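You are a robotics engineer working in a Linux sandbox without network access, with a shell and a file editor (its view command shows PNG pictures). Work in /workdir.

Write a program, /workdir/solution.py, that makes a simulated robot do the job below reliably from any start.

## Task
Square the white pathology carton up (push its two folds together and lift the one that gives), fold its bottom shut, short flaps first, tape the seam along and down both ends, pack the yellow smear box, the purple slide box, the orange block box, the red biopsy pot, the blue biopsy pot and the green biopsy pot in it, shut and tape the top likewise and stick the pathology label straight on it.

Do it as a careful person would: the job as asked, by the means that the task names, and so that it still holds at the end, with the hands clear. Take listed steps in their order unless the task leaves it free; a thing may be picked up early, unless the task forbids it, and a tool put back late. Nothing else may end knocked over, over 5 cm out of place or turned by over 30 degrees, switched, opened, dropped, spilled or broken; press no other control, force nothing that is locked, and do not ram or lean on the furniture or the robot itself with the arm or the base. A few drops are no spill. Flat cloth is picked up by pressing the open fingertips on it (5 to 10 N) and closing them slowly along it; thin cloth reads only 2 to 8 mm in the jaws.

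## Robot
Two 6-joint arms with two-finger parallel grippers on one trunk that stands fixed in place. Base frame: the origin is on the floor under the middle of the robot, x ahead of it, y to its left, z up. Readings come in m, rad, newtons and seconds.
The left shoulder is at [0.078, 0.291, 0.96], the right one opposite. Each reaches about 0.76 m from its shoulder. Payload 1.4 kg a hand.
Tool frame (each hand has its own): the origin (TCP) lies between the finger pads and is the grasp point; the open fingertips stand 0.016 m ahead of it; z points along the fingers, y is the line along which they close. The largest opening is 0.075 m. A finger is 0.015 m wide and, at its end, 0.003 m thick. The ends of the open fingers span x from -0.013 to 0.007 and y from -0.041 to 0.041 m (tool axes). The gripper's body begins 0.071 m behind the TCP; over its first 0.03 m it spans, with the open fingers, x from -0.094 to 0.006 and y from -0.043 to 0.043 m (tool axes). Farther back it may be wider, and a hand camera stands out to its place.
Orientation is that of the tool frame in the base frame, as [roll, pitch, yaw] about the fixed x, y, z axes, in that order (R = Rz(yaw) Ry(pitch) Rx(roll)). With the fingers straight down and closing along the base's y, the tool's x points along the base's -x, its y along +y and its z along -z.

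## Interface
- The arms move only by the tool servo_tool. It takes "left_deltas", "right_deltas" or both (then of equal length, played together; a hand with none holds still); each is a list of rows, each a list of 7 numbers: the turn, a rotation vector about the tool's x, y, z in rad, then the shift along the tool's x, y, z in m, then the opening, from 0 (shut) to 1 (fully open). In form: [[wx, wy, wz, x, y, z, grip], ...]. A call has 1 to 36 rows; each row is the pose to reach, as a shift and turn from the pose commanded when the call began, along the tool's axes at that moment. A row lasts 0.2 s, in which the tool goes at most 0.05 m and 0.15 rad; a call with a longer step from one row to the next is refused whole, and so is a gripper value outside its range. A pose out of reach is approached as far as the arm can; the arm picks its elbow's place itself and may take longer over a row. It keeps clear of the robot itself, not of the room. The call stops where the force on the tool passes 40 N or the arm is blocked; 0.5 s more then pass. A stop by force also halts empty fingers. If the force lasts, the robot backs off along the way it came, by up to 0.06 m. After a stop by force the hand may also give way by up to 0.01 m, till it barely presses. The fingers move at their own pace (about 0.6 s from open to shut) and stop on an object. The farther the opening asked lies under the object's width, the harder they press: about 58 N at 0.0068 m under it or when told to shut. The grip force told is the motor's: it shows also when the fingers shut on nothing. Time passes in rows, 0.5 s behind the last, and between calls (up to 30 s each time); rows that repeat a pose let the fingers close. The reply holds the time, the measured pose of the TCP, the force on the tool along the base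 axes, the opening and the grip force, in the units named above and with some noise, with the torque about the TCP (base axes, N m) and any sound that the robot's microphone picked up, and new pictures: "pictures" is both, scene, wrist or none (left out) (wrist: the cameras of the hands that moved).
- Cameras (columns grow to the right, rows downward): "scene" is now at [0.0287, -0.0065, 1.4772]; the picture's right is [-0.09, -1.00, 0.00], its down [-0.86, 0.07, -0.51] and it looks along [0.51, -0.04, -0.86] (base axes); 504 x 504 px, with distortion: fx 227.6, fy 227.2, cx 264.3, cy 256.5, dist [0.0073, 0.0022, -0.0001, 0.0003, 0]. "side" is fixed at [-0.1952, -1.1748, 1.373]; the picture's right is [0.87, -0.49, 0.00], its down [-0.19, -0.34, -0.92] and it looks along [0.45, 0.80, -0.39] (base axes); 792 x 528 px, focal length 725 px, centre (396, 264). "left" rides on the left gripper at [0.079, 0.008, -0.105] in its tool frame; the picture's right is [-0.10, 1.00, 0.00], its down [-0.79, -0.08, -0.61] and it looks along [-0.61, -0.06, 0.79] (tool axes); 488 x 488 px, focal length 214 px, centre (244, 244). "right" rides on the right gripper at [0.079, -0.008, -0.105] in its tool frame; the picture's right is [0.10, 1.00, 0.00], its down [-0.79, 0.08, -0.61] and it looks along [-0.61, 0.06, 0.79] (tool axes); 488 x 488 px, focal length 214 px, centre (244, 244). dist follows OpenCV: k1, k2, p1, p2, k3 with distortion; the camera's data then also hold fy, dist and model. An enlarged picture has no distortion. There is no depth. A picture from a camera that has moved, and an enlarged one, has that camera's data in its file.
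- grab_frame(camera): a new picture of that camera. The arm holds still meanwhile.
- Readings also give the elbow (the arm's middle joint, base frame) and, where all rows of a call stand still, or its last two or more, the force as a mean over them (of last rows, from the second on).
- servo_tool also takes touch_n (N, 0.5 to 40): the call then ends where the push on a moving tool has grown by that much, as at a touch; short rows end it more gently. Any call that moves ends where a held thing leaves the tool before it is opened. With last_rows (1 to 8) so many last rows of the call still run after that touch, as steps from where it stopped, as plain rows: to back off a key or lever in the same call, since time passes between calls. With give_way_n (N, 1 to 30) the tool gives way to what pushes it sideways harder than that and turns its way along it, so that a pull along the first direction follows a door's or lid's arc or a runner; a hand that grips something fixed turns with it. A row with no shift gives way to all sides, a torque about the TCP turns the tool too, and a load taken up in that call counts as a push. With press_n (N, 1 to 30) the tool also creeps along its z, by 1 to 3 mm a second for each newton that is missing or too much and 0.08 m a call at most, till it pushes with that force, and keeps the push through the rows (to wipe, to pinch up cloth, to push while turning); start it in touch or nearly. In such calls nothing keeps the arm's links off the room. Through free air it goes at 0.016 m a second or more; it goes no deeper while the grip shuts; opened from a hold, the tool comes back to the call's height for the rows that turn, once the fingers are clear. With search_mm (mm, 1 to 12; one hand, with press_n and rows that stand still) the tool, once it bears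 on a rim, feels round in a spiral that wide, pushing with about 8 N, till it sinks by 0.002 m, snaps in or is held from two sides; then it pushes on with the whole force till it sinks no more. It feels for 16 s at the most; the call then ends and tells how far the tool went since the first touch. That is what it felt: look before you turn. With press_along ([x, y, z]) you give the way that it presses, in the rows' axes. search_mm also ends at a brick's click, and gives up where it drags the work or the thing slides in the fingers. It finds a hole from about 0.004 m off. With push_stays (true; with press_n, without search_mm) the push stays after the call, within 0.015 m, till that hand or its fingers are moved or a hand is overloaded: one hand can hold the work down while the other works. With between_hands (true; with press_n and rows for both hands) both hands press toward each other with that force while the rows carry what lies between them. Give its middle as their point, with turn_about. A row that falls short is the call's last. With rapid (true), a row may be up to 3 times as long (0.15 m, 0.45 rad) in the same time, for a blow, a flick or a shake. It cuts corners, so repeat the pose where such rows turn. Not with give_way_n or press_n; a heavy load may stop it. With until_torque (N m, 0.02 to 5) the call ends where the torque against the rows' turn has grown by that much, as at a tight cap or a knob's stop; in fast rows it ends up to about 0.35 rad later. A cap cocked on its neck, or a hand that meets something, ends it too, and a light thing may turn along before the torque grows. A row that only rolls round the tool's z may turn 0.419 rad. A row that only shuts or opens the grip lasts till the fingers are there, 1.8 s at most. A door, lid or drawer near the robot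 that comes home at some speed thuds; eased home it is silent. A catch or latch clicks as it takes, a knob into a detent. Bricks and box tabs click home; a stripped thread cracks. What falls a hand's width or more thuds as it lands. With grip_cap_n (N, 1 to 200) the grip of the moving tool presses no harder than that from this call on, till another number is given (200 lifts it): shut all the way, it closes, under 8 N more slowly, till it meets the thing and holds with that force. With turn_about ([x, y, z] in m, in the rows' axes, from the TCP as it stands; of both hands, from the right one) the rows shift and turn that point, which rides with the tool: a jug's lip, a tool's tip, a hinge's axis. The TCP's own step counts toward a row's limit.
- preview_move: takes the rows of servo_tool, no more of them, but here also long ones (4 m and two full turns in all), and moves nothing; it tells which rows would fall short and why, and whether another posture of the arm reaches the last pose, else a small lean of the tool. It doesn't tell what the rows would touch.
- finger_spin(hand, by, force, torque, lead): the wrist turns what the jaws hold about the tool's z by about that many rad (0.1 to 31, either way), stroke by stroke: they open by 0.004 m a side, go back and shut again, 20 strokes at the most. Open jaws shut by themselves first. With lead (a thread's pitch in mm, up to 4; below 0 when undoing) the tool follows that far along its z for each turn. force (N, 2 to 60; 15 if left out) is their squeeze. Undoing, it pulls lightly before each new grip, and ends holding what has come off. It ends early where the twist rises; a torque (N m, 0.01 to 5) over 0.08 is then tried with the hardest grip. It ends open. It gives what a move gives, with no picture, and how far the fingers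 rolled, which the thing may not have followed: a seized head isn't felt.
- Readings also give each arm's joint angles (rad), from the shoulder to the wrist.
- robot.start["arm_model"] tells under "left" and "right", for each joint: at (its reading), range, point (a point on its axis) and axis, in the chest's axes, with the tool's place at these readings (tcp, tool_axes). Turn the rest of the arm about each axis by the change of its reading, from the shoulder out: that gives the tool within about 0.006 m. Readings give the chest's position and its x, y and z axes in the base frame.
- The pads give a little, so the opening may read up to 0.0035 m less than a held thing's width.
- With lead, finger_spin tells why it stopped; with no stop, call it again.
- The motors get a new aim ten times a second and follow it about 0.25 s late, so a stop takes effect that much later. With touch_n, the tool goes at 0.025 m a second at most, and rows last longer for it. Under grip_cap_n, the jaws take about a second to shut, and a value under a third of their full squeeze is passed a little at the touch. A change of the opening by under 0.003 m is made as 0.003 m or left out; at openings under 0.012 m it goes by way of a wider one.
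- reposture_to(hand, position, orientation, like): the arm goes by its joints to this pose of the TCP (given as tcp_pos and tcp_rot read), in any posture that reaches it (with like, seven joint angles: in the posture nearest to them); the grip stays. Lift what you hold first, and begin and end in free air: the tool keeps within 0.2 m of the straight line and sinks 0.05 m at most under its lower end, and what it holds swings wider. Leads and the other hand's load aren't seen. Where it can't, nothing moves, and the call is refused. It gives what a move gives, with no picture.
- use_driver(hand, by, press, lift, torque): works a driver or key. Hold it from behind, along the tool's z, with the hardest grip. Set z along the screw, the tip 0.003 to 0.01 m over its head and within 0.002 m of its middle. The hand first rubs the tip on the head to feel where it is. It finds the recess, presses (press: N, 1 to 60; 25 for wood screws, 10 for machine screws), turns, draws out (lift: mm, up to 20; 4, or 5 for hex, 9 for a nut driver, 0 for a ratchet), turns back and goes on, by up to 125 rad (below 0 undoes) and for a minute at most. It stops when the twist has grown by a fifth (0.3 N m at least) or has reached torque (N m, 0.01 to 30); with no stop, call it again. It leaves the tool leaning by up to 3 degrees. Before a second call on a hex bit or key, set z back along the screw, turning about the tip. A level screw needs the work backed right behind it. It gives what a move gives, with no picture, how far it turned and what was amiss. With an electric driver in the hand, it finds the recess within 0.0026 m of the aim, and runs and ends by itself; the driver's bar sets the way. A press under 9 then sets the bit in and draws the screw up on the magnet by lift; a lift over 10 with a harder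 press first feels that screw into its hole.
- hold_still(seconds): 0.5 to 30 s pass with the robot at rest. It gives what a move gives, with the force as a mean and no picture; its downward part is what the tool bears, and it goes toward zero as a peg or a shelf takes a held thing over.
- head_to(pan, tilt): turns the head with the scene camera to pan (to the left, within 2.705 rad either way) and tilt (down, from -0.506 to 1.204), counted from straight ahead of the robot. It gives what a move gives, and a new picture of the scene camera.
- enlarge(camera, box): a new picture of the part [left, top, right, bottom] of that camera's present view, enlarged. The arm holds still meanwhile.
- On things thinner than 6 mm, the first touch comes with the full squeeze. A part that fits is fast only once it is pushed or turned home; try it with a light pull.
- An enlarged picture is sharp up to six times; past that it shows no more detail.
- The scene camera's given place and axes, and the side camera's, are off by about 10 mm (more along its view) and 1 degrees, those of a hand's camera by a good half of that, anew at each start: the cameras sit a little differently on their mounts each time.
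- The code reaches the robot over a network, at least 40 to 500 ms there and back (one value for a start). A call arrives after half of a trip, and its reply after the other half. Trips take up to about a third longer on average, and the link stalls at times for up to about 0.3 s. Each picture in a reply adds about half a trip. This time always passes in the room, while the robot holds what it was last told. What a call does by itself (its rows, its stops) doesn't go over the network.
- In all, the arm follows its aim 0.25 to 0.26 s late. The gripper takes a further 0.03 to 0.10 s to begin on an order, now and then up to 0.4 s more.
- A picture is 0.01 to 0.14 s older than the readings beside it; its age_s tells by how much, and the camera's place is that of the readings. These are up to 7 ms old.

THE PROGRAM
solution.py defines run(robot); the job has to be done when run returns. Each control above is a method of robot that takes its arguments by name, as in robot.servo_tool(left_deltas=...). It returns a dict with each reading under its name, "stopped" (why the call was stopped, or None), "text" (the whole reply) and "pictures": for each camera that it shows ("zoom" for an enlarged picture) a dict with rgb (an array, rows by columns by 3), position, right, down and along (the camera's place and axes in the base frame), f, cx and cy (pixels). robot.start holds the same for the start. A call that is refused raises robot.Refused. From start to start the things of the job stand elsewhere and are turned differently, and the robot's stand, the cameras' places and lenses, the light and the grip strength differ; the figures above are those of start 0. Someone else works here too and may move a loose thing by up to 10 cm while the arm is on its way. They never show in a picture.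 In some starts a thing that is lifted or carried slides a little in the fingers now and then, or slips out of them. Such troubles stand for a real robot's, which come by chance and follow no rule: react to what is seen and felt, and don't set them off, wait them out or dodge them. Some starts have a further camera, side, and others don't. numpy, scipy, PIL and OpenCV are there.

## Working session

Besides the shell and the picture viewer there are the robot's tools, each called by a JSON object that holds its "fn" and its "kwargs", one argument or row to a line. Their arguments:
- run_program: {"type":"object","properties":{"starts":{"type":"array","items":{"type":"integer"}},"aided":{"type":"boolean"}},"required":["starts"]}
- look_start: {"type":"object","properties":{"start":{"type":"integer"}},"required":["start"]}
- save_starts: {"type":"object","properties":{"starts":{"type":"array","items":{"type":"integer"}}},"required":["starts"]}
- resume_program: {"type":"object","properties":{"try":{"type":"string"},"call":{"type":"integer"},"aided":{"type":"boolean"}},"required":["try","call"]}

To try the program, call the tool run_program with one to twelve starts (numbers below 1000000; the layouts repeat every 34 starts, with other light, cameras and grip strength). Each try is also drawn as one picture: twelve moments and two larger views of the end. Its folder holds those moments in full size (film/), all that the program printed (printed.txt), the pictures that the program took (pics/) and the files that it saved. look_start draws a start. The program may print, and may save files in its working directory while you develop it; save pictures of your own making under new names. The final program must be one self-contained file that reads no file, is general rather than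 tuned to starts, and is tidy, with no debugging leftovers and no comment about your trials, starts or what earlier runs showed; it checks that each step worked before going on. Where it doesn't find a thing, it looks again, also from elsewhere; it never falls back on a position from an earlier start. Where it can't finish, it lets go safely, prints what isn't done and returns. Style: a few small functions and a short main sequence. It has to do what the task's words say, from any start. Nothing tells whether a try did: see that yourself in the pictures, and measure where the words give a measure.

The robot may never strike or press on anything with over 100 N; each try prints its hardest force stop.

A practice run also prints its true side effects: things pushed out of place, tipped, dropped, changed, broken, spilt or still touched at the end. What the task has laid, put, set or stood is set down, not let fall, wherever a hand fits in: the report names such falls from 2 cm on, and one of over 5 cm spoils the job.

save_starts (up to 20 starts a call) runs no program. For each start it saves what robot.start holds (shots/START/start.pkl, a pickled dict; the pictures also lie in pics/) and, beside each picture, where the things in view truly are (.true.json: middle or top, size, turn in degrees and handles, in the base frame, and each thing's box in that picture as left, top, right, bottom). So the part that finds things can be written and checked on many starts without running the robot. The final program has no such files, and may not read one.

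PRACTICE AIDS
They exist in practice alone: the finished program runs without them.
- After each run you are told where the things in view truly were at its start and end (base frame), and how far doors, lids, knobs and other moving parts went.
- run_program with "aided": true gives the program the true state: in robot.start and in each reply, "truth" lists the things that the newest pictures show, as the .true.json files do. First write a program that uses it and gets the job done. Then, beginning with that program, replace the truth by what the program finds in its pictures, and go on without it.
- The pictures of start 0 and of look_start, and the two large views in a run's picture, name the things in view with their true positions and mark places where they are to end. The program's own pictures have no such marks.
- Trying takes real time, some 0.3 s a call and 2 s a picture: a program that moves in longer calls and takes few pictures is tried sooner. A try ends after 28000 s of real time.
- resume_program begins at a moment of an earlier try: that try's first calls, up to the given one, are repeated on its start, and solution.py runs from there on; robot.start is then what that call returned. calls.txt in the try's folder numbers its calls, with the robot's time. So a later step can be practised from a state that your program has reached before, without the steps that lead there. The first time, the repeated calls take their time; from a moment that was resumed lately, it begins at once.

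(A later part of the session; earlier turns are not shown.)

```bash
cd /workdir && cat src/b_eyes.py && sed -n 1,250p src/b_scene.py
```

```text
# ---------------------------------------------------------------- pictures

BASE = np.zeros(3), np.eye(3)


def outline(*polygons):
    """The sides of polygons, as segments."""
    return np.concatenate([np.stack([p, np.roll(p, -1, 0)], 1) for p in map(np.asarray, polygons)])


def rectangle(centre, a, b):
    return np.asarray(centre) + np.array([[-1, -1], [1, -1], [1, 1], [-1, 1]]) @ np.array([a, b])


def circle(centre, radius, axes=np.eye(3), count=24):
    angles = np.arange(count) * 360 / count
    return centre + radius * np.column_stack([cosd(angles), sind(angles)]) @ axes.T[:2]


class View:
    """A picture and its camera. mount is the camera's own shift and turn; blind holds the spheres that cover the arms."""

    def __init__(self, picture, mount, blind=beads(), carrier=BASE):
        p, R = carrier
        self.given = R.T @ (picture['position'] - p), R.T @ np.column_stack([picture[k] for k in ('right', 'down', 'along')])
        self.focal = np.array([picture['f'], picture.get('fy', picture['f'])])
        self.centre = np.array([picture['cx'], picture['cy']]) - 0.5
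        self.rgb, self.blind = picture['rgb'].astype(np.float32), blind
        self.tone = cv2.GaussianBlur(np.log(self.rgb + 15), (0, 0), 0.8)
        self.place(mount, carrier)

    def place(self, mount, carrier=BASE):
        (eye, axes), (p, R) = self.given, carrier
        self.eye, self.axes = p + R @ (eye + axes @ mount[:3]), R @ axes @ turn(mount[3:])

    def project(self, points):
        local = (points - self.eye) @ self.axes
        return self.centre + self.focal * local[..., :2] / local[..., 2:]

    def on_level(self, pixels, z):
        rays = np.concatenate([(pixels - self.centre) / self.focal, np.ones(np.shape(pixels)[:-1] + (1,))], -1) @ self.axes.T
        return self.eye + rays * (z - self.eye[2]) / rays[..., 2:]

    def pixel_size(self, point):
        return (point - self.eye) @ self.axes[:, 2] / self.focal[0]

    def sample(self, image, pixels, border=cv2.BORDER_REPLICATE):
        flat = pixels.reshape(len(pixels), -1, 2).astype(np.float32)
        return cv2.remap(image, flat, None, cv2.INTER_LINEAR, borderMode=border).reshape(pixels.shape[:-1] + image.shape[2:])

    def shows(self, points, panels=np.zeros((0, 4, 3))):
        """Which points lie in the picture, and behind neither an arm nor one of these parallelograms."""
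        pixels, rays = self.project(points), points - self.eye
        seen = ((pixels > 3) & (pixels < np.array(self.rgb.shape[1::-1]) - 4)).all(-1) & (rays @ self.axes[:, 2] > 0.03)
        far, spheres = np.linalg.norm(rays, axis=1)[:, None], self.blind[:, :3] - self.eye
        along = rays @ spheres.T / far
        seen &= ~(((spheres ** 2).sum(1) - along ** 2 < self.blind[:, 3] ** 2) & (along > 0.04) & (along < far + self.blind[:, 3])).any(1)
        for corner, a, _, b in panels:
            basis = np.linalg.inv(np.column_stack([a - corner, b - corner, unit(np.cross(a - corner, b - corner))]))
            start, step = basis @ (self.eye - corner), rays @ basis.T
            t = -start[2] / step[:, 2]
            hit = start[:2] + t[:, None] * step[:, :2]
            seen &= ~((t > 0) & (t < 1 - 0.004 / far[:, 0]) & ((hit > -0.01) & (hit < 1.01)).all(1))
        return seen

    def marks(self, segments, panels):
        """Visible places on the segments: their segment, how far along it they lie, and the normal in the picture."""
        ends = self.project(segments)
        runs = ends[:, 1] - ends[:, 0]
        lengths = np.linalg.norm(runs, axis=1) + 1e-9
        counts = np.ceil(lengths.clip(0, 900) / 9).astype(int)
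        index = np.repeat(np.arange(len(segments)), counts)
        share = np.concatenate([(np.arange(n) + 0.5) / n for n in counts])[:, None]
        seen = self.shows(between(segments, index, share), panels)
        return index[seen], share[seen], (runs / lengths[:, None])[index[seen]] @ np.array([[0, 1], [-1, 0]])

    def edges(self, pixels, normals, reach):
        """For each place, how many pixels along its normal the best edge lies, and how strong that is."""
        steps = np.arange(-reach - 2, reach + 3)
        across = pixels[:, None] + steps[:, None] * normals[:, None]
        profile = np.mean([self.sample(self.tone, across + k * normals[:, None, ::-1] * [1, -1]) for k in (-2, 0, 2)], 0)
        slope = np.linalg.norm(profile[:, 2:] - profile[:, :-2], axis=-1)
        before, here, after = slope[:, :-2], slope[:, 1:-1], slope[:, 2:]
        best = ((here >= before) * (here >= after) * np.sqrt(here) * np.exp(-(steps[2:-2] / reach) ** 2)).argmax(1)
        before, here, after = (a[np.arange(len(best)), best] for a in (before, here, after))
        peak = (here >= before) & (here >= after)
        return best - reach + peak * 0.5 * (after - before) / (np.abs(2 * here - before - after) + 1e-6), here * peak

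    def support(self, segments, panels, part):
        """How many places on a part of a wire model lie on clear edges, less half of those that do not."""
        index, share, normals = self.marks(segments[part], panels)
        if not len(index):
            return 0
        strength = self.edges(self.project(between(segments[part], index, share)), normals, 2)[1]
        return (np.clip(strength / 0.15, 0, 1.2) - 0.2).sum()

    def search(self, shape, guess, span, swing):
        """The place (x, y, angle, ...) within span and swing of the guess where most of a wire model lies on edges."""
        step = max(0.004, span / 24)
        blur = step / self.pixel_size(np.r_[guess[:2], 0.8])
        dx, dy = (cv2.Sobel(self.tone, -1, *order) / 4 for order in ((1, 0), (0, 1)))
        maps = [np.clip(np.linalg.norm(dx * cosd(a) + dy * sind(a), axis=-1) / 0.08 - 0.4, 0, 1) *
                (np.linalg.norm(dx * cosd(a) + dy * sind(a), axis=-1) > 1.8 * np.linalg.norm(dx * sind(a) - dy * cosd(a), axis=-1))
                for a in range(0, 180, 15)]
        maps = np.array([cv2.GaussianBlur(cv2.dilate(cv2.medianBlur(m.astype(np.float32), 3), np.ones((1 + int(blur),) * 2)), (0, 0), blur / 2) for m in maps])
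        maps[:, [0, -1]] = maps[:, :, [0, -1]] = 0
        line = np.arange(-span, span + step / 2, step)
        shifts = np.stack(np.meshgrid(line, line, [0]), -1).reshape(-1, 1, 3)
        found = []
        for angle in guess[2] + np.arange(-swing, swing + 1, 3):
            values = np.r_[guess[:2], angle, guess[3:]]
            segments, panels = shape(values)
            index, share, normals = self.marks(segments, panels)
            pixels = np.clip(self.project(between(segments, index, share) + shifts).round().astype(int), 0, np.array(maps.shape[:0:-1]) - 1)
            scores = maps[np.round(bearing(normals.T) / 15).astype(int) % 12, pixels[..., 1], pixels[..., 0]].sum(1) / (len(index) + 20)
            values[:2] += shifts[scores.argmax(), 0, :2]
            found.append((scores.max(), values))
        return max(found, key=lambda pair: pair[0])[1]


def between(segments, index, share):
    return segments[index, 0] * (1 - share) + segments[index, 1] * share


def fit(shape, guess, spread, views, reaches=(10, 6, 4, 3)):
    """Draw a wire model onto the edges in the views. Gives its values, and for each segment its places seen and those found."""
    values, spread = np.array(guess, float), np.array(spread, float)
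    for reach in reaches:
        segments, panels = shape(values)
        marks = [(view, *view.marks(segments, panels)) for view in views]
        marks = [mark for mark in marks if len(mark[1])]
        if not marks:
            return values, np.zeros(len(segments)), np.zeros(len(segments))
        wanted, strength = np.hstack([view.edges(view.project(between(segments, i, s)), n, reach) for view, i, s, n in marks])

        def across(x):
            segments = shape(x)[0]
            return np.concatenate([(view.project(between(segments, i, s)) * n).sum(1) for view, i, s, n in marks])

        slopes = np.column_stack([across(values + 0.01 * d) - across(values - 0.01 * d) for d in np.diag(spread)]) / 0.02
        trust, step = np.clip(strength / 0.06 - 0.5, 0, 1), np.zeros(len(values))
        for scale in np.geomspace(reach, reach / 4, 6):
            weighted = slopes.T * trust / (1 + ((wanted - slopes @ step) / scale) ** 2) ** 2 / 4
            step = np.linalg.solve(weighted @ slopes + np.eye(len(step)), weighted @ wanted + (guess - values) / spread)
        values = values + step * spread
    index = np.concatenate([mark[1] for mark in marks])
    found = (trust > 0.2) & (np.abs(wanted - slopes @ step) < 2)
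    return values, np.bincount(index, minlength=len(segments)), np.bincount(index, found, len(segments))


# ---------------------------------------------------------------- the things

NO_PANELS = np.zeros((0, 4, 3))
FAR, LEFT, NEAR, RIGHT = range(4)
GUN = {'roll': (0.128, 0.026, 0.052, 0.052, 0.03), 'nose': (0.2, -0.024, 0.048, 0.024, 0.03), 'handle': (0.005, 0, 0.07, 0.011, 0.015)}
UPTURNED, UPRIGHT, LYING = TABLE + 0.177, TABLE + 0.1025, TABLE + 0.153
ITEMS = {'yellow smear box': (50, (0.08, 0.04, 0.022)), 'purple slide box': (270, (0.082, 0.034, 0.03)),
         'orange block box': (23, (0.062, 0.046, 0.034)), 'red biopsy pot': (0, (0.042, 0.042, 0.042)),
         'blue biopsy pot': (218, (0.042, 0.042, 0.042)), 'green biopsy pot': (138, (0.042, 0.042, 0.042))}


class Pose:
    """A place with level axes U and V, turned by angle."""

    def __init__(self, centre, angle, height):
        self.top, self.angle = np.r_[centre[:2], height], angle
        self.axes = yawed(angle)
        self.U, self.V, _ = self.axes.T

    @property
    def values(self):
        return np.r_[self.top[:2], self.angle]

    def at(self, u, v, z):
        return self.top + self.axes @ (u, v, z)

    def moved(self, u, v, z=0, angle=0):
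        return Pose(self.at(u, v, 0), self.angle + angle, self.top[2] + z)

    def raised(self, height):
        return Pose(self.top, self.angle, height)

    def off(self, other):
        return np.linalg.norm(self.top - other.top) + 0.002 * abs(wrap(self.angle - other.angle))

    def block(self, u, v, low, high):
        return self.at(0, 0, (low + high) / 2), self.axes, np.array([u, v, (high - low) / 2])

    def spread(self, points):
        return self.top + np.asarray(points) @ self.axes.T


def grid(*lines):
    return np.stack(np.meshgrid(*lines), -1).reshape(-1, len(lines))


def patch(u, v, z=0):
    return grid(np.linspace(-u, u, 9), np.linspace(-v, v, 9), [z])


STANDING = patch(0.0765, 0.1115)


def poses_spread(places, points):
    """The points as they lie for each of many places (x, y, angle)."""
    return places[:, None] * [1, 1, 0] + points @ turn(np.radians(-places[:, 2:]) * Z)


def placed(values, height, segments, panels=NO_PANELS):
    pose = Pose(values, values[2], height)
    return pose.spread(segments), pose.spread(panels)


def cuboid(top, height):
    return np.array([top] + [[a, b, b - height * Z, a - height * Z] for a, b in outline(top)])


def flat_wire(values):
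    """The upper flaps of the flat carton, which may gape by an angle: U runs from its bottom flaps to its top flaps, V along its walls."""
    raised = 0.15 * np.array([0, 1 - cosd(values[3]), sind(values[3])])
    flaps = [np.array([(0.054 * s, v, 0.0125), (0.1265 * s, v, 0.0125), (0.1265 * s, w, z), (0.054 * s, w, z)]) + np.outer([1, 1, w < 0, w < 0], raised)
             for s in (-1, 1) for v, w, z in ((0.038, 0.183, 0.0075), (0.032, -0.183, 0.0125))]
    return placed(values, TABLE, np.vstack([outline(flap)[:3] for flap in flaps]))


def finger_wire():
    """The open fingers' outline as their own camera sees it, in the tool's axes."""
    inner = [(-0.04, 0.0388, -0.0245), (-0.0108, 0.0388, 0.016), (0.005, 0.0388, 0.016)]
    outer = [(0.005, 0.0409, 0.016), (0.006, 0.045, -0.0115), (0.006, 0.0525, -0.03)]
    finger = np.vstack([outline(inner)[:2], outline(outer)[:2]])
    return np.vstack([finger, finger * [1, -1, 1]]), NO_PANELS


def carton_wire(values, height):
    """The squared carton, from its rim's middle (its upper wall's when it lies, open end to the robot), skew and four flap angles."""
    skew, flaps = values[3], values[4:]
    rim = rectangle((0, 0, 0), 0.0765 * np.array([cosd(skew), sind(skew), 0]), (0, 0.1115, 0))[[1, 2, 3, 0]]
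    drop = (0.177 if height == LYING else height - TABLE) * Z
    panels = []
    for a, b, angle in zip(rim, np.roll(rim, -1, 0), flaps):
        run = unit(b - a)
        out = 0.076 * (cosd(angle) * Z + sind(angle) * np.cross(Z, run))
        panels += [[a + 0.003 * run, a + 0.003 * run + out, b - 0.003 * run + out, b - 0.003 * run], [a, a - drop, b - drop, b]]
    panels = np.array(panels)
    if height == LYING:
        panels = (panels - rim[:2].mean(0) + 0.0505 * Z) @ turn([0, np.pi / 2, 0]) + 0.0765 * (cosd(skew) - 1) * Z
    return placed(values, height, outline(*panels), panels)


def item_wire(values, size):
    top = rectangle((0, 0, 0), (size[0] / 2, 0, 0), (0, size[1] / 2, 0))
    if size[0] == size[1]:
        rings = [circle(-z * Z, r, count=16) for z, r in ((0, 0.021), (0.011, 0.021), (0.042, 0.0195))]
        inside = [rectangle(-0.021 * Z, 0.0205 * yawed(a)[0], 0.021 * Z) for a in (0, 45, 90, 135)]
        return placed(values * [1, 1, 0], TABLE + 0.004 + size[2], outline(*rings), inside)
    return placed(values, TABLE + 0.004 + size[2], outline(*cuboid(top, size[2])), cuboid(top, size[2]))


def gun_wire(values):
    """The tape gun, from the middle of its handle: U points to the roller, and the roll is on the side of V."""
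    rings = [circle(np.array([0.128, 0.026, 0.028]), r) for r in (0.054, 0.037)] + [circle(np.array([0.235, -0.034, 0.028]), 0.012, count=8)]
    return placed(values, TABLE + 0.029, outline(rectangle((0.007, 0, 0.013), (0.0645, 0, 0), (0, 0.0105, 0)), *rings))


def held_gun_wire():
    """The tape gun from any side, in its own axes: the roll, its hub, the handle and the tape that runs to the roller."""
    roll, handle = circle(np.array([0.128, 0.026, 0]), 0.055, count=20), rectangle((0.007, 0, 0), (0.0645, 0, 0), (0, 0.0105, 0))
    sides = np.array([[a - z * Z, b - z * Z, b + z * Z, a + z * Z] for ring, z in ((roll, 0.024), (handle, 0.014)) for a, b in outline(ring)])
    tape = rectangle((0.18, -0.037, 0), (0.05, -0.009, 0), 0.024 * Z)
    hub = circle(np.array([0.128, 0.026, 0.025]), 0.037)
    return np.vstack([outline(roll - 0.024 * Z, roll + 0.024 * Z, hub, *sides[-4:]), outline(tape)[::2]]), sides


def label_wire(values):
    """The label, whose free end points against U, and its feeder."""
    label, feeder = rectangle((0, 0, 0), (0.057, 0, 0), (0, 0.038, 0)), cuboid(rectangle((0.029, 0, -0.0015), (0.054, 0, 0), (0, 0.0585, 0)), 0.072)
    sides = outline(*feeder[1:]).reshape(4, 4, 2, 3)[:, 1:3].reshape(-1, 2, 3)
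    return placed(values, TABLE + 0.075, np.vstack([outline(label), outline(feeder[0])[:3], sides]), np.vstack([[label], feeder]))


def hued(rgb, hue, within=14, least=0.42):
    h, s, v = np.moveaxis(cv2.cvtColor(rgb.reshape(1, -1, 3) / 255, cv2.COLOR_RGB2HSV).reshape(rgb.shape), -1, 0)
    return (np.abs(wrap(h - hue)) < within) & (s > least) & (v > 0.18)


def pale(rgb):
    """Pixels of the carton's colour."""
    return (rgb.min(-1) > 0.84 * rgb.max(-1)) & (rgb[..., 0] > 0.94 * rgb[..., 1]) & (rgb.max(-1) > 95)


class Scene:
    """What the head camera shows, and where the things were last seen."""
    CELL = 0.004
    GRID = np.stack(np.meshgrid(np.arange(0.1, 1.0, CELL), np.arange(-0.85, 0.85, CELL), [0], indexing='ij'), -1)[:, :, 0]

    def __init__(self, bot):
        self.bot = bot
        self.mounts, self.gains = ({camera: np.full(size, value) for camera in ('scene', *HANDS)} for size, value in ((6, 0.0), (3, 1.0)))
        self.box = self.gun = self.label = self.rest = self.hold = None
        self.items, self.gape = {}, 0

    def view(self, picture, camera='scene', carrier=BASE):
        blind = np.vstack([np.column_stack(arm.body(arm.q)) + [0, 0, 0, 0.004 if h == camera else 0.01] for h, arm in self.bot.arm.items()])
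        return View(dict(picture, rgb=picture['rgb'] * self.gains[camera]), self.mounts[camera], blind, carrier)

    def hand_view(self, h):
        arm = self.bot.arm[h]
        view = self.view(self.bot.call('grab_frame', camera=h)['pictures'][h], h, arm.reading)
        view.place(self.mounts[h], (arm.pos, arm.rot))
        return view

    def look(self, point, size, pan=None):
        """An enlarged picture of so many metres round a point."""
        way = np.asarray(point) - [0, 0, 1.48]
        tilt = min(1.2, np.arctan2(-way[2], np.hypot(*way[:2]) - 0.03))
        whole = self.view(self.bot.call('head_to', pan=float(np.radians(bearing(way)) if pan is None else pan), tilt=float(tilt))['pictures']['scene'])
        half = min(size / 2 / whole.pixel_size(point), len(whole.rgb) / 2 - 1)
        middle = np.clip(whole.project(np.array(point)), half, len(whole.rgb) - half)
        box = np.r_[middle - half, middle + half].astype(int).tolist()
        return self.view(self.bot.call('enlarge', camera='scene', box=box)['pictures']['zoom'])

    def plan(self, view, z):
        """The picture as seen from above, for things of this height."""
        return view.sample(view.rgb, view.project(self.GRID + z * Z), cv2.BORDER_CONSTANT)

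    def cells(self, points):
        return np.round((points[..., :2] - self.GRID[0, 0, :2]) / self.CELL).astype(np.int32)

    def depth(self, mask):
        """How deep each cell lies in the mask."""
        inner, outer = (cv2.distanceTransform(m.astype(np.uint8), cv2.DIST_L2, 5) for m in (mask > 0, mask == 0))
        return self.CELL * (inner - outer)

    def room(self, points, firm, avoid):
        """How far the points keep from what stands on the table and from the blocks to avoid; the firm ones also from its edge."""
        i, j = np.moveaxis(np.clip(self.cells(points), 0, np.array(self.free.shape) - 1), -1, 0)
        gaps = [self.free[i, j], self.inside[i, j] + np.where(firm, 0.035, 1), *(distance(points, block) for block in avoid)]
        return np.min(gaps, axis=(0, -1))

    def lack(self, places, points):
        """For places (x, y, angle) of a thing that covers these points of the table, how much room is wanting."""
        gun = [self.bot.things[name] for name in GUN if name in self.bot.things]
        firm = (np.abs(points[:, 1]) < 0.5 * points[:, 1].max()) | (np.abs(points[:, 0]) < 0.04)
        return (0.035 - self.room(poses_spread(places, points + (TABLE + 0.025) * Z), firm, gun)).clip(0)

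    def spot(self, wanted, points=STANDING, swing=0, weight=8):
        """The pose next to the wanted one that has room for a thing."""
        line = np.arange(-0.15, 0.151, 0.01)
        offsets = grid(line, line, np.arange(-swing, swing + 1, 5))
        cost = 12 * ((offsets * [1.3, 1, 0.0025]) ** 2).sum(1) + weight * self.lack(wanted.values + offsets, points)
        values = wanted.values + offsets[cost.argmin()]
        return Pose(values, values[2], wanted.top[2])

    def calibrate(self):
        """Find how the head camera sits on its mount from the outline of the robot's own platform, and its colour cast."""
        views = [self.look([0.1, y, 0.85], 0.9, pan) for y, pan in ((0.25, 1.3), (-0.25, -1.3), (0, 0))]

        def platform(mount):
            for view in views:
                view.place(mount)
            return outline(rectangle((0.0426, 0, 0.854), (0.1216, 0, 0), (0, 0.4354, 0))), NO_PANELS

        self.mounts['scene'], seen, found = fit(platform, np.zeros(6), [0.02] * 3 + [0.03] * 3, views, (24, 16, 10, 6, 3, 3))
        if found.sum() < 0.5 * seen.sum():
            raise Trouble('the head camera cannot be calibrated')
        middle = self.plan(views[-1], TABLE)[70:150, 100:320]
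        self.gains['scene'] = np.array([137, 168, 157]) / np.median(middle[hued(middle, 145, 45, 0.09)], 0)

    def lookouts(self, h, flat):
        """Tool poses of all kinds from which a hand's camera sees the flat carton."""
        arm, chance, postures = self.bot.arm[h], np.random.default_rng(0), []
        for yaw, pitch, tilt, far in chance.uniform((-100, -5, -35, 0.24), (100, 55, 35, 0.34), (300, 4)):
            R = lean(*yawed(yaw).T[:2], pitch, tilt)
            q = arm.chain.solve(flat.top - R @ (far * np.array([-0.4, 0, 0.92]) + [0.079, 0, -0.105]), R)
            if q is not None and arm.chain.slack(q) > 0.1 and self.bot.clearance(h, q, 1) > 0.04:
                postures.append(q)
        chosen = postures[:1]
        while len(chosen) < 8:
            chosen.append(max(postures, key=lambda q: np.linalg.norm(chosen - q, axis=1).min()))
        return [arm.chain.pose(q) for q in sorted(chosen, key=lambda q: q[5])]

    def calibrate_hand(self, h):
        """Find the offsets of an arm's joints from its camera's pictures of the flat carton and of its own fingers."""
        arm = self.bot.arm[h]
        for _ in range(3):
            flat, shots = self.box, []
            for p, R in self.lookouts(h, flat):
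                self.bot.travel(h, p, R, 1)
                shots.append((self.hand_view(h), arm.q))
            self.bot.park()
            bare, values = copy.copy(shots[0][0]), np.zeros(9)
            bare.blind = beads()

            def fingers(shift):
                bare.place(np.r_[shift, values[6:]])
                return finger_wire()

            def carton(values):
```

```bash
cd /workdir && sed -n 250,490p src/b_scene.py
```

```text
            def carton(values):
                for view, q in shots:
                    view.place(np.r_[shift, values[6:]], arm.told.pose(q + values[:6]))
                return flat_wire(np.r_[flat.values, 0])

            for _ in range(2):
                shift = fit(fingers, np.zeros(3), [0.005] * 3, [bare], (16, 10, 6, 4, 3))[0]
                values, seen, found = fit(carton, np.zeros(9), [0.03] * 6 + [0.008] * 3, [view for view, _ in shots], (24, 16, 10, 6, 4, 3))
            dev('hand', h, shots, shift, values, found.sum() / seen.sum())
            if self.find_flat().off(flat) < 0.006 and found.sum() > 0.42 * seen.sum():
                arm.correct(values[:6])
                self.mounts[h] = np.r_[shift, values[6:]]
                white = np.median([view.sample(view.rgb, view.project(flat.spread(patch(0.06, 0.1)))) for view, _ in shots], (0, 1))
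                self.gains[h] = white.mean() / white
                return
        raise Trouble(f'the {h} arm cannot be calibrated')

    def patches(self, mask, size):
        """The middles of the patches on the table that fill a square of this size best."""
        fill = cv2.blur((mask & self.table).astype(np.float32), (round(size / self.CELL) | 1,) * 2)
        fill = cv2.GaussianBlur(fill, (0, 0), 1.5)
        for _ in range(3):
            middle = self.GRID.reshape(-1, 3)[fill.argmax()]
            if fill.max() > 0.15:
                yield middle[:2]
            fill[np.linalg.norm(self.GRID - middle, axis=-1) < size + 0.03] = 0

    def close_up(self, h, wire, pose):
        """A thing's pose as this arm has it, from the hand's own camera; None if it is not there."""
        view = self.hand_view(h)

        def raised(values):
            return [part + values[3] * Z for part in wire(values[:3])]

        fits = [fit(raised, view.search(raised, np.r_[pose.values, up], 0.016, 3), [0.008, 0.008, 3, 0.008], [view], (9, 6, 4, 3)) for up in (-0.008, 0, 0.008)]
        values, seen, found = max(fits, key=lambda result: 2 * result[2].sum() - result[1].sum())
        dev('fit', 'close', view, raised, values, seen, found)
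        if found.sum() > 0.72 * (seen.sum() + 4) and abs(values[3]) < 0.022:
            return Pose(values, values[2], pose.top[2] + values[3])

    def locate(self, name, wire, size, last, hints, proves, spread=()):
        """Fit a wire model where the thing was last; else at the hints from a wide picture, then again with the hands aside."""
        def guesses():
            if last is not None:
                yield last
            for pan in (0, -0.5, 0.5):
                view = self.look([0.45, 0, TABLE], 1.6, pan)
                for hint in hints(view):
                    yield view.search(wire, *hint)
                self.bot.park()

        for guess in guesses():
            view = self.look(wire(guess)[0].mean((0, 1)), size)
            values, seen, found = fit(wire, view.search(wire, guess, 0.028, 9), [0.01, 0.01, 4, *spread], [view], (7, 4, 3))
            dev("fit", name, view, wire, values, seen, found)
            values = proves(view, values, found.sum() / (seen.sum() + 4))
            if values is not None:
                return values
        raise Unseen(f'the {name} is not seen')

    def find_flat(self):
        def hints(view):
            plan = self.plan(view, TABLE)
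            return [(np.r_[p, 0, 0], 0.06, 90) for p in self.patches(pale(plan) & (plan.max(-1) > 140) & self.near, 0.25)]

        def proves(view, values, share):
            if self.box is None:
                ways = [values, values + [0, 0, 180, 0]]
                values = min(ways, key=lambda way: view.sample(view.tone, view.project(flat_wire(way)[0][::3].reshape(2, 4, 3).mean(1))).sum())
            elif share < 0.9:
                fits = [fit(flat_wire, view.search(flat_wire, np.r_[self.box.values, gape], 0.1, 24), [0.01, 0.01, 4, 0.2 + min(gape, 4)], [view], (7, 4, 3))
                        for gape in (0, 5, 10, 16, 24, 33, 44, 56, 70)]
                values, seen, found = max(fits, key=lambda result: 2 * result[2].sum() - result[1].sum())
                dev("fit", "gape", view, flat_wire, values, seen, found)
                share = found.sum() / (seen.sum() + 4)
            return values if share > 0.65 else None

        values = self.locate('flat carton', flat_wire, 0.55, self.box and np.r_[self.box.values, self.gape], hints, proves, [0.2 + min(self.gape, 4)])
        self.gape = values[3] * (values[3] > 2)
        return self.expect_box(Pose(values, wrap(values[2]), TABLE))

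    def find_box(self, *doubtful):
        """The squared carton, with its skew and the angles of its flaps; the doubtful flaps are looked for at every angle."""
        height = self.box.top[2]
        guess = np.r_[self.box.values, self.skew, self.flaps]

        def wire(values):
            return carton_wire(values, height)

        def proves(view, values, share):
            for k in 4 + np.array(doubtful if share > 0.6 else range(-1, 4), int):
                tried, part = (np.arange(-36, 37, 2), slice(None)) if k == 3 else (np.arange(-18, 110, 3), slice(8 * k - 32, 8 * k - 29))
                scores = [view.support(*wire(np.r_[values[:k], a, values[k + 1:]]), part) for a in tried]
                values[k] = tried[np.argmax((np.array(scores) + 3) * (1 + (k > 3) * np.exp(-((tried - guess[k]) / 12) ** 2)))]
            values, seen, found = fit(wire, values, [0.005, 0.005, 2, 2, 3, 3, 3, 3], [view], (4, 3))
            dev("fit", "carton2", view, wire, values, seen, found)
            return values if found.sum() > 0.6 * (seen.sum() + 10) else None

        values = self.locate('carton', wire, 0.46, guess, lambda view: [(guess, 0.13, 45)], proves, (3, 6, 6, 6, 6))
        return self.expect_box(Pose(values, values[2], height), values[3], values[4:])

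    def box_close_up(self, h):
        return self.close_up(h, lambda values: carton_wire(np.r_[values, self.skew, self.flaps], self.box.top[2]), self.box)

    def expect_box(self, box, skew=0, flaps=(0, 0, 0, 0)):
        self.box, self.skew, self.flaps = box, skew, np.array(flaps, float)
        standing = 0.08, 0.113, -0.18, 0.004 + 0.076 * cosd(min(flaps))
        self.bot.things['carton'] = box.block(*{TABLE: (0.127, 0.186, 0, 0.012 + 0.15 * sind(self.gape)), LYING: (0.127, 0.113, -0.16, 0.003)}.get(box.top[2], standing))
        return box

    def expect_flap(self, flap, angle):
        self.flaps[flap] = angle
        self.expect_box(self.box, self.skew, self.flaps)

    def find_gun(self):
        def hints(view):
            hubs = self.patches(hued(self.plan(view, TABLE + 0.057), 0), 0.06)
            return [(np.r_[hub - (yawed(a) @ [0.128, 0.026, 0])[:2], a], 0.05, 24) for hub in list(hubs)[:1]
                    for a in [max(range(-180, 180, 6), key=lambda a: self.coloured(view, Pose(hub, a, TABLE + 0.04).moved(-0.12, -0.026), 0.06, 0.008, 0))]]

        def proves(view, values, share):
            return values if share > 0.6 and self.coloured(view, Pose(values, values[2], TABLE + 0.042), 0.05, 0.006, 0) > 0.4 else None

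        values = self.locate('tape gun', gun_wire, 0.42, self.gun and self.gun.values, hints, proves)
        return self.expect_gun(Pose(values, values[2], TABLE + 0.029))

    def sight_gun(self, place, axes):
        """Where the middle of the held gun's handle is in the tool's axes, and how the gun's axes lie in them."""
        arm = self.bot.arm['right']

        def hold(values):
            lie = axes.T @ turn(values[3:])
            return axes.T @ values[:3] - place * lie[:, 0], lie

        def wire(values):
            middle, lie = hold(values)
            return [arm.pos + (middle + part @ lie.T) @ arm.rot.T for part in held_gun_wire()]

        with arm.bare():
            view = self.look(wire(np.zeros(6))[0].mean((0, 1)), 0.4)
        fits = [fit(wire, (0, 0, depth, 0, droop, 0), [0.005, 0.004, 0.006, 0.02, 0.06, 0.025], [view], (12, 8, 6, 4, 3))
                for depth, droop in grid([-0.012, 0, 0.012], [-0.08, 0, 0.08, 0.16, 0.24])]
        values, seen, found = max(fits, key=lambda result: result[2].sum())
        dev('fit', 'held', view, wire, values, seen, found)
        if found.sum() < 0.5 * (seen.sum() + 4):
            raise Trouble('the tape gun is not in the hand')
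        return hold(values)

    def expect_gun(self, gun):
        self.gun = gun
        for name, (u, v, length, width, top) in GUN.items():
            self.bot.things[name] = gun.moved(u, v).block(length, width, -0.03, top)
        return gun

    def find_label(self):
        def hints(view):
            return [(np.r_[p, 0], 0.08, 180) for p in self.patches(self.plan(view, TABLE + 0.06).max(-1) < 80, 0.15)]

        values = self.locate('label', label_wire, 0.42, self.label and self.label.values, hints, lambda view, values, share: values if share > 0.65 else None)
        return self.expect_label(Pose(values, values[2], TABLE + 0.075))

    def sight_label(self, tip, along, slope):
        """By how much the label in the hand is shifted and turned from hanging straight from the tip at this slope."""
        axes = frame(cosd(slope) * along - sind(slope) * Z, np.cross(Z, along))
        side = np.array([(0.038, up, ahead) for ahead, up in ((-0.015, -0.0015), (0.023, 0.002), (0.061, 0.002), (0.099, 0))])
        rim = outline(np.vstack([side, side[::-1] * [-1, 1, 1]]))

        def wire(values):
            return tip + values[:3] + rim @ (turn(values[3:]) @ axes).T, NO_PANELS

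        view = self.look(tip + 0.04 * axes[:, 2], 0.3)
        fits = [fit(wire, np.r_[shift, 0, 0, 0], [0.006] * 3 + [0.05] * 3, [view], (14, 9, 6, 4, 3)) for shift in grid(*[[-0.007, 0, 0.007]] * 2, [0])]
        values, seen, found = max(fits, key=lambda result: result[2].sum())
        dev('fit', 'held', view, wire, values, seen, found)
        if found.sum() < 0.7 * (seen.sum() + 4):
            raise Trouble('the label is not in the hand')
        return values[:3], values[3:]

    def find_stuck_label(self):
        box = self.find_box()
        guess = box.moved(-0.034, 0, 0.0025, 90)

        def wire(values):
            return placed(values, guess.top[2], outline(rectangle((0, 0, 0), (0.057, 0, 0), (0, 0.038, 0))))

        values = self.locate('stuck label', wire, 0.25, guess.values, lambda view: [], lambda view, values, share: values if share > 0.6 else None)
        return Pose(values, values[2], guess.top[2])

    def expect_label(self, label):
        self.label, self.bot.things['feeder'] = label, label.moved(0.015, 0).block(0.07, 0.06, -0.075, 0)
        return label

    def find_item(self, name):
        hue, size = ITEMS[name]
        top, last = TABLE + 0.004 + size[2], self.items.get(name)

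        def hints(view):
            mask = hued(self.plan(view, top), hue, 11 + hue / 20, 0.35 if hue in (0, 138) else 0.2) & self.near
            mask &= distance(self.GRID + top * Z, self.gun.moved(0.09, 0.016).block(0.155, 0.063, -1, 1)) > 0.02
            return [(np.r_[p, 0], 0.024, 90 * (size[0] > size[1])) for p in self.patches(mask, size[1] + 0.01)]

        def proves(view, values, share):
            return values if share > 0.52 and self.coloured(view, Pose(values, values[2], top), 0.45 * size[0], 0.45 * size[1], hue) > 0.25 else None

        values = self.locate(name, lambda values: item_wire(values, size), 0.36, last and last.values, hints, proves)
        return self.expect_item(name, Pose(values, values[2] * (size[0] > size[1]), top))

    def expect_item(self, name, item):
        size = ITEMS[name][1]
        self.items[name], self.bot.things[name] = item, item.block(size[0] / 2, size[1] / 2, -size[2], 0)
        return item

    def coloured(self, view, pose, u, v, hue):
        """How much of what shows of a level rectangle has this hue."""
        points = pose.spread(patch(u, v))
        seen = view.shows(points)
        return hued(view.sample(view.rgb, view.project(points)), hue, 11 + hue / 20, 0.35 if hue in (0, 138) else 0.12)[seen].sum() / (seen.sum() + 4)

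    def survey(self):
        """Find the table, the things of the job, and what else stands on it."""
        view = self.look([0.45, 0, TABLE], 1.8, 0)
        plan = self.plan(view, TABLE)
        green = cv2.morphologyEx((hued(plan, 155, 28, 0.1) & ~hued(plan, 155, 28, 0.4)).astype(np.uint8), cv2.MORPH_OPEN, np.ones((3, 3)))
        parts = cv2.connectedComponents(green)[1]
        green = (parts == 1 + np.bincount(parts.ravel())[1:].argmax()).astype(np.uint8)
        self.table = cv2.fillConvexPoly(np.zeros_like(green), cv2.convexHull(cv2.findNonZero(green)), 1) > 0
        self.near = self.GRID[..., 0] < 0.72
        self.find_flat()
        self.home = self.find_gun()
        self.find_label()
        for name in ITEMS:
            self.find_item(name)
        for name in ('carton', *GUN):
            centre, axes, half = self.bot.things[name]
            corners = centre + (np.array(list(np.ndindex(2, 2, 2))) * 2 - 1) * (half + (0.006 if name == 'carton' else 0.016)) @ axes.T
            cv2.fillConvexPoly(green, cv2.convexHull(self.cells(view.on_level(view.project(corners), TABLE))[:, ::-1].copy()), 1)
        self.free = self.depth(cv2.morphologyEx(green, cv2.MORPH_CLOSE, np.ones((3, 3))) | ~self.table)
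        self.inside = self.depth(self.table)
```

```bash
cd /workdir && cat src/d_tape.py src/e_pack.py src/f_label.py
```

```text
# ---------------------------------------------------------------- the tape

GRIPPED = np.diag([1., -1, -1])
TAPING_HOLD = 0.05, GRIPPED
ROLLER = np.array([0.2345, -0.034, 0])


def gun_shape(place, axes):
    """Spheres that cover the tape gun, for a tool that is at place on its handle with these axes."""
    roll = [((0.126 + 0.04 * cosd(a), 0.025 + 0.04 * sind(a), z) for z in (-0.015, 0.015)) for a in range(0, 360, 45)]
    shape = beads(((-0.05, 0, 0), (0.07, 0, 0), 0.015), ((0.2345, -0.034, -0.016), (0.2345, -0.034, 0.016), 0.013),
                  ((0.07, 0, -0.023), (0.23, -0.03, -0.023), 0.006), *[(*ends, 0.014) for ends in roll])
    return np.column_stack([(shape[:, :3] - [place, 0, 0]) @ axes, shape[:, 3]])


def on_handle(gun, place, axes, up=0):
    """The right hand's pose on the handle of the lying gun."""
    return gun.at(place, 0, up), gun.axes @ axes


def handle_leeway(bot, place, axes, *guns):
    return bot.leeway('right', [on_handle(gun, place, axes, up) for gun in guns for up in (0, 0.05)], 0.9, GUN)


def carrying(bot, *guns):
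    """The hold (place, axes) from behind the handle with which the hand best reaches the gun at these poses."""
    holds = {pitch: (0.03, lean(*np.eye(3)[:2], pitch)) for pitch in (0, 15, -15, 30, -30, 42)}
    return holds[max(holds, key=lambda pitch: handle_leeway(bot, *holds[pitch], *guns) - abs(pitch) / 4000)]


def take_gun(bot, scene, hold):
    """Lift the gun by its handle; hold gives the hold for the gun's pose."""
    arm = bot.arm['right']
    arm.tip = np.zeros(3)
    for _ in range(3):
        gun = approach(bot, scene.find_gun, lambda gun: {'right': (*on_handle(gun, *hold(gun), 0.05), 0.9)},
                       lambda: scene.close_up('right', gun_wire, scene.gun))
        scene.hold = place, axes = hold(gun)
        bot.go('right', *on_handle(gun, place, axes), speed=0.06)
        bot.settle('right')
        bot.go('right', grip=0, rest=4, grip_cap_n=200)
        if arm.holds(0.022):
            arm.take(4.1, np.array([0.117 - place, 0.01, 0]) @ axes, gun_shape(place, axes))
            bot.go('right', *on_handle(gun, place, axes, 0.035), speed=0.08)
            if arm.holds(0.022):
                for name in GUN:
                    del bot.things[name]
                return
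        arm.drop()
        bot.move({'right': [(None, None, 0.9), (None,), on_handle(gun, place, axes, 0.06)]})
    raise Trouble('the tape gun does not stay in the hand')


def lay_gun(bot, scene, gun):
    arm = bot.arm['right']
    arm.tip = np.zeros(3)
    p, R = on_handle(gun, *scene.hold)
    bot.travel('right', p + 0.035 * Z, R, speed=0.15)
    bot.settle('right')
    bot.go('right', p + 0.003 * Z, speed=0.05)
    arm.drop()
    bot.move({'right': [(p,), (p,), (p, R, 0.8), (p,), (p,), (p + 0.06 * Z,)]})
    scene.expect_gun(gun)


def gun_rest(bot, scene):
    """A free place where the hand can lay the gun down and take it the other way round."""
    arm = bot.arm['right']
    radius, facing, roll = grid(np.arange(0.24, 0.45, 0.02), np.arange(-90, 50, 3), [-104, -90, -76, 76, 90, 104]).T
    places = np.column_stack([arm.chain.points[0, :2] + radius[:, None] * np.column_stack([cosd(facing), sind(facing)]), facing + roll])
    points = np.vstack([patch(0.06, 0.055) + [0.13, 0.025, 0], patch(0.04, 0.025) + [0.21, -0.025, 0], patch(0.06, 0.025)]) + (TABLE + 0.025) * Z
    work = [scene.spot(pose).block(0.085, 0.125, 0, 1) for pose in (FOLDING, TAPING)]
    room = scene.room(poses_spread(places, points), np.arange(len(points)) < 81, [scene.box.block(0.08, 0.115, -1, 1), bot.things['feeder'], *work])
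    cost = 10 * (0.045 - room).clip(0) + 0.2 * np.linalg.norm(places[:, :2] - scene.home.top[:2], axis=1)
    with arm.bare():
        for values in places[cost.argsort()[:400]]:
            gun = Pose(values, values[2], TABLE + 0.029)
            if all(handle_leeway(bot, *hold, gun) > 0.003 for hold in (TAPING_HOLD, scene.hold)):
                dev('rest', gun.values, room[(places == values).all(1)][0])
                return gun
    raise Trouble('there is no room to turn the tape gun')


def turn_gun(bot, scene):
    """Lay the gun so that the hand can take it the other way round, which the wrist needs for taping."""
    take_gun(bot, scene, lambda gun: carrying(bot, gun))
    scene.home = scene.home if scene.rest else scene.gun
    scene.rest = gun_rest(bot, scene)
    lay_gun(bot, scene, scene.rest)


def fetch_gun(bot, scene):
    def hold(gun):
        if handle_leeway(bot, *TAPING_HOLD, gun) < -0.012:
            raise Unseen('the tape gun does not lie ready')
        return TAPING_HOLD

    try:
        take_gun(bot, scene, hold)
    except Unseen:
        turn_gun(bot, scene)
        take_gun(bot, scene, hold)


def return_gun(bot, scene):
    """Put the gun back where it lay when it was first taken."""
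    for _ in range(3):
        take_gun(bot, scene, lambda gun: carrying(bot, gun, scene.home))
        lay_gun(bot, scene, scene.home)
        bot.park()
        if scene.find_gun().off(scene.home) < 0.045:
            return
    raise Trouble('the tape gun is not back in its place')


def roll_along(bot, stops, into, force, drag=NO_PUSH):
    """Roll the tape on along a face through the stops (p, R), at the depth that is felt."""
    arm = bot.arm['right']
    for p, R in stops:
        bot.go('right', p + into * ((arm.goal - p) @ into), R, push=force * into + drag, speed=0.04, rest=0)
        arm.learn(into)
        dev('roll', arm.at - p)
        if abs((arm.goal - p) @ into) > 0.03:
            raise Trouble('the roller lost the carton')


def tape(bot, scene):
    """Run one strip up the right end, along the seam and down the left end, and cut it."""
    left, right = bot.arm['left'], bot.arm['right']
    bot.park('right')
    box = hold_shut(bot, scene)
    fetch_gun(bot, scene)
    U, V = box.U, box.V
    right.tip, lie = GRIPPED @ (ROLLER - [TAPING_HOLD[0], 0, 0]), GRIPPED

    def gun(tilt):
        return turn(np.radians(np.interp(tilt, [38, 55], [0, 7])) * V) @ np.column_stack([-Z, -V, -U]) @ yawed(tilt) @ lie.T

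    def at(v, z):
        return box.at(0, v, z)

    bot.travel('right', box.at(-0.1, -0.17, -0.01), gun(-25), speed=0.18)
    middle, lie = scene.sight_gun(*TAPING_HOLD)
    right.tip, lie = middle + lie @ ROLLER, GRIPPED @ turn(turn_of(GRIPPED @ lie) / 2)
    dev('roller')
    bot.go('right', at(-0.155, -0.047), gun(-25), speed=0.1)
    bot.settle('right', tries=3)
    bot.go('right', at(-0.128, -0.05), speed=0.04)
    roll_along(bot, [(at(-0.125, z), gun(-25)) for z in (-0.05, -0.04, -0.03, -0.02, -0.01)], V, 7)
    p = right.goal
    bot.move({'right': [(p + 0.01 * Z, None, None, 4 * V), (p + 0.02 * Z, None, None, V), (p + 0.034 * Z + 0.004 * V, None, None, NO_PUSH)]}, speed=0.03)
    bot.settle('right', within=0.006)
    bot.go('right', p + 0.034 * Z + 0.024 * V, speed=0.03)
    bot.settle('right', within=0.006)
    roll_along(bot, [(at(-0.098, 0.014), gun(-25))], -Z, 3)
    roll_along(bot, [(at(v, 0.014), gun(-25)) for v in (-0.096, -0.08, -0.06, -0.04, -0.02)], -Z, 8)
    askew = box.moved(0, 0, 0, -18)
    bot.move({'left': [(None, None, None, NO_PUSH), (left.goal + 0.025 * Z,), (box.at(0.063, 0.05, 0.03), lean(-askew.V, askew.U, 48, -40), 0),
                       (box.at(0.063, 0.05, 0.015),)]}, speed=0.08)
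    bot.settle('left')
    bot.move({'left': [(box.at(0.063, 0.05, 0.003),), (None, None, None, -18 * Z)]}, speed=0.04)
    dev('beside')
    roll_along(bot, [(at(v, 0.014), gun(tilt)) for v, tilt in ((0, -20), (0.02, -10), (0.04, 0), (0.06, 15), (0.08, 28), (0.098, 38))], -Z, 8)
    p = right.goal
    steep = max(tilt for tilt in (46, 50, 54, 58, 62) if tilt == 46 or right.reaches((at(0.11, -0.065), gun(tilt)), (at(0.13, -0.02), gun(tilt))))
    dev('say', 'steep', steep)
    bot.move({'right': [(p + 0.008 * V, None, None, -3 * Z), (p + 0.02 * V, None, None, NO_PUSH), (p + 0.036 * V - 0.006 * Z, gun(46))]}, speed=0.03)
    bot.track([{'right': (p + 0.034 * V - 0.032 * Z, gun(steep), None, NO_PUSH)}], speed=0.03, within=0.003, most=3)
    dev('roll', right.at - right.goal)
    dev('say', right.push, (p - box.top) @ box.axes)
    down = (right.goal - box.top)[2]
    bot.go('left', push=4 * V - 18 * Z)
    roll_along(bot, [(at(0.125, down), gun(steep))], -V, 2, -1.5 * Z)
    roll_along(bot, [(at(0.125, down - z), gun(steep)) for z in (0, 0.01, 0.02, 0.03, 0.04)], -V, 6, -1.5 * Z)
    dev('rolled')
    for tilt in (48, 40, 32, 24):
        bot.go('right', R=gun(tilt), push=-4 * V, spin=0.3)
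        dev('cut', tilt)
        if bot.heard('snap'):
            break
    bot.move({'right': [(None, None, None, NO_PUSH), (right.goal + 0.02 * V, gun(42)), (right.goal + 0.02 * V + 0.1 * Z, gun(20))]}, speed=0.08)
    dev('taped')
    scene.expect_box(box, 0, [90] * 4)
    bot.move({'left': [(None, None, None, NO_PUSH), (left.goal + 0.04 * (Z + U),)]})
    bot.park('left')
    lay_gun(bot, scene, scene.rest)


# ---------------------------------------------------------------- the contents

PAD = np.array([-0.005, 0, 0.004])
# For each thing: its place in the carton (u, v), the hand's pitch and tilt there, and how far ahead of its middle it is held.
BERTHS = {'yellow smear box': (0.034, -0.025, 11, 13, 0.029), 'purple slide box': (-0.034, -0.025, 11, -13, 0.029),
          'orange block box': (0.032, -0.074, 38, 13, 0), 'red biopsy pot': (-0.033, -0.072, 37, -12, 0),
          'blue biopsy pot': (0.033, -0.071, 36, 12, 0), 'green biopsy pot': (-0.033, -0.071, 36, -12, 0)}


def item_grasp(bot, item, name):
    """The left hand's pose on a thing, with room round the hand and as near as can be to the pitch that it will have in the carton."""
    (length, width, _), (*_, pitch, _, ahead) = ITEMS[name][1], BERTHS[name]
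    angles, tilts = (np.arange(0, 360, 20), [0]) if length == width else ([0, 180], [-24, -12, 0, 12, 24])
    best = -0.1, None
    for angle, more, tilt in sorted(grid(angles, [-20, -10, 0, 10, 20, 27, 34], tilts), key=lambda way: np.hypot(*way[1:])):
        way, cost = Pose(item.top, angle + item.angle * (length > width), item.top[2]), (more ** 2 + tilt ** 2) / 30000
        p, R = way.at(ahead, 0, -0.004), lean(way.U, way.V, pitch + more, tilt)
        if 0.015 - cost > best[0]:
            best = max(best, (bot.leeway('left', [(p, R), (p + 0.06 * Z, R)], (width + 0.022) / 0.075, [name]) - cost, p, R), key=lambda grasp: grasp[0])
    if best[1] is None:
        raise Trouble(f'the {name} is out of reach')
    dev('more', name, best)
    return best[1:]


def take_item(bot, scene, name):
    arm, size = bot.arm['left'], ITEMS[name][1]

    def over(item):
        p, R = item_grasp(bot, item, name)
        return {'left': (p + 0.05 * Z, R, (size[1] + 0.022) / 0.075)}

    arm.tip = PAD
    item = approach(bot, lambda: scene.find_item(name), over,
                    lambda: scene.close_up('left', lambda values: item_wire(values, size), scene.items[name]), scene.items[name])
    bot.go('left', arm.goal - 0.05 * Z, speed=0.06)
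    bot.settle('left')
    bot.go('left', grip=0, rest=7, grip_cap_n=10)
    dev('peek', 'gripped', arm.at, 0.3)
    corners = item.spread(grid(*[[0.012 - s / 2, s / 2 - 0.012] for s in size[:2]], [0.012 - size[2]]))
    arm.take(0.4, NO_PUSH, np.column_stack([(corners - arm.p) @ arm.R, [0.013] * 4]))
    del bot.things[name]
    if arm.holds(size[1]):
        bot.go('left', arm.goal + 0.06 * Z)
    if not arm.holds(size[1]):
        raise Trouble(f'the {name} is not in the hand')


def put_item(bot, scene, name):
    """Lower the held thing down the middle of the carton, lean it toward its place and set it down."""
    arm, (_, width, height), (u, v, pitch, tilt, _) = bot.arm['left'], ITEMS[name][1], BERTHS[name]
    low = (height - 0.004) * cosd(tilt) + width / 2 * sind(abs(tilt))

    def way_down(box):
        steps = [(0, -0.065, 0.24, 38, 0), (0, -0.065, 0.15, 38, 0), (0, min(v, -0.052), 0.1, max(pitch + 6, 33), 0),
                 (0.6 * u, min(v, -0.04), 0.056, max(pitch + 6, 27), 0.7 * tilt), (u, v, low, pitch, tilt)]
        return [(box.at(u, v, z - 0.096), lean(-box.V, box.U, pitch, tilt), None) for u, v, z, pitch, tilt in steps]

    way = way_down(approach(bot, scene.find_box, lambda box: {'left': way_down(box)[0]}, lambda: scene.box_close_up('left')))
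    for part in (way[1:3], way[3:4]):
        bot.move({'left': part}, speed=0.08, spin=0.4)
        bot.settle('left', within=0.003, tries=1)
    bot.move({'left': way[4:]}, speed=0.04, spin=0.3)
    dev('peek', 'low', arm.at, 0.3, 'left')
    if not arm.holds(width):
        raise Trouble(f'the {name} has slipped out of the hand')
    arm.drop()
    bot.go('left', grip=(width + 0.009) / 0.075, rest=4, grip_cap_n=200)
    bot.move({'left': [(arm.goal - 0.02 * arm.R[:, 2],), way[2], *way[1::-1]]}, speed=0.1)
    dev('peek', 'packed', arm.at, 0.3, 'left')
    dev('items')


def pack(bot, scene):
    """The hand reaches the middle and one end of the carton's floor, so the carton is turned half round for the last two things."""
    for name in ITEMS:
        if name == 'blue biopsy pot':
            shift_box(bot, scene, FOLDING.moved(0.02, 0, 0, 85), 0.05)
            scene.expect_box(scene.box.moved(0, 0, 0, -180))
            shift_box(bot, scene, FOLDING.moved(0, 0, 0, -8))
            bot.park('right')
            dev('turned')
        take_item(bot, scene, name)
        put_item(bot, scene, name)
    bot.park()


# ---------------------------------------------------------------- the label

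LABEL_U = -0.034


def label_grip(along, bend):
    """Tool frame that pinches the end of a label, from its left a little, and bends that end up."""
    ahead, up = cosd(bend) * along - sind(bend) * Z, sind(bend) * along + cosd(bend) * Z
    z = cosd(20) * ahead - sind(20) * np.cross(Z, along)
    return frame(z, np.cross(up, z))


def take_label(bot, scene):
    """Pinch the label's free end, as flat as the arm can, and peel it off."""
    arm = bot.arm['right']

    def way_in(label):
        for bend in (40, 48, 56, 64, 72):
            R = label_grip(label.U, bend)
            p = label.at(0.014 * cosd(bend) + 0.018 * sind(bend) - 0.057, 0, 0.018 * cosd(bend) - 0.014 * sind(bend))
            way = [(p - back * R[:, 2] + up * Z, R, 0.8) for back, up in ((0.04, 0.03), (0.03, 0), (0, 0))]
            postures = [arm.posture(*pose[:2]) for pose in way + [(p + 0.13 * Z + 0.03 * label.U, R)]]
            if all(q is not None and arm.chain.slack(q) > 0.05 and bot.clearance('right', q, 0.8, ['feeder']) > 0.005 for q in postures):
                dev('say', 'bend', bend)
                return way
        raise Trouble('the label is out of reach')

    bot.park()
    arm.tip = TIP
    label = approach(bot, scene.find_label, lambda label: {'right': way_in(label)[0]}, lambda: scene.close_up('right', label_wire, scene.label))
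    bot.move({'right': way_in(label)[1:]}, speed=0.05)
    bot.settle('right')
    dev('peek', 'at', arm.at, 0.16, 'side')
    bot.go('right', grip=0.35, grip_cap_n=200)
    bot.go('right', arm.goal + 0.012 * Z, grip=0, rest=5)
    dev('peek', 'shut', arm.at, 0.16, 'side')
    bot.go('right', arm.goal + 0.118 * Z + 0.03 * label.U, speed=0.05)
    dev('peek', 'up', arm.at - 0.03 * Z, 0.2, 'side')
    arm.take(0, NO_PUSH, beads(*[(TIP + across, TIP + across + 0.1 * np.array([sind(20), 0, cosd(20)]), 0.015)
                                 for across in np.outer([-0.03, 0.03], [cosd(20), 0, -sind(20)])]))


def stick_label(bot, scene):
    """Set the label's far end on the near flap, lower the rest and draw the fingers out from under it."""
    arm = bot.arm['right']

    def laid(box, slope, up=0):
        return box.at(LABEL_U, 0.057 - 0.099 * cosd(slope), 0.004 + 0.099 * sind(slope) + up), label_grip(box.V, 45), 0

    box = approach(bot, scene.find_box, lambda box: {'right': laid(box, 52, 0.025)})
    arm.drop()
    shift, twist = scene.sight_label(arm.goal, box.V, 52)
    dev('say', shift, twist, str(bot.T['pathology label']))
    way = [(p - shift, turn(-twist) @ R) for p, R, _ in [laid(box, 52, 0.012)] + [laid(box, slope) for slope in (52, 40, 28, 16, 6)]]
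    bot.move({'right': way[:1]}, speed=0.05)
    bot.settle('right', within=0.0015, tries=3)
    bot.move({'right': way[1:]}, speed=0.03)
    dev('peek', 'laid', box.top, 0.3, 'side')
    bot.go('right', grip=0.25, rest=4)
    out = arm.goal - 0.035 * unit(arm.R[:, 2] * [1, 1, 0])
    bot.move({'right': [(out,), (out + 0.04 * Z,)]}, speed=0.04)
    bot.park()


def rub_label(bot, scene):
    """Press the label on in its middle, then rub it all over with the fingertips."""
    arm = bot.arm['left']
    arm.tip = TIP
    label = approach(bot, scene.find_stuck_label, lambda label: {'left': (label.at(0, 0, 0.03), lean(-label.U, -label.V, 30), 0)})
    bot.move({'left': [(label.at(0, 0, 0.002),), (None, None, None, -7 * Z)]}, speed=0.04)
    strokes = [(-0.05, 0), (0.05, 0)] + [(u * way, v) for v, way in ((0.026, 1), (0.009, -1), (-0.009, 1), (-0.026, -1)) for u in (0.05, -0.05)]
    bot.move({'left': [(label.at(u, v, 0.002),) for u, v in strokes]}, speed=0.04)
    dev('peek', 'rubbed', label.top, 0.3, 'side')
    bot.move({'left': [(None, None, None, NO_PUSH), (arm.goal + 0.05 * Z,)]}, speed=0.06)
    bot.park()
    if abs(wrap(scene.find_stuck_label().angle - scene.box.angle - 90)) > 5:
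        raise Trouble('the label is not straight')
    dev('say', str(bot.T['pathology label']))
```

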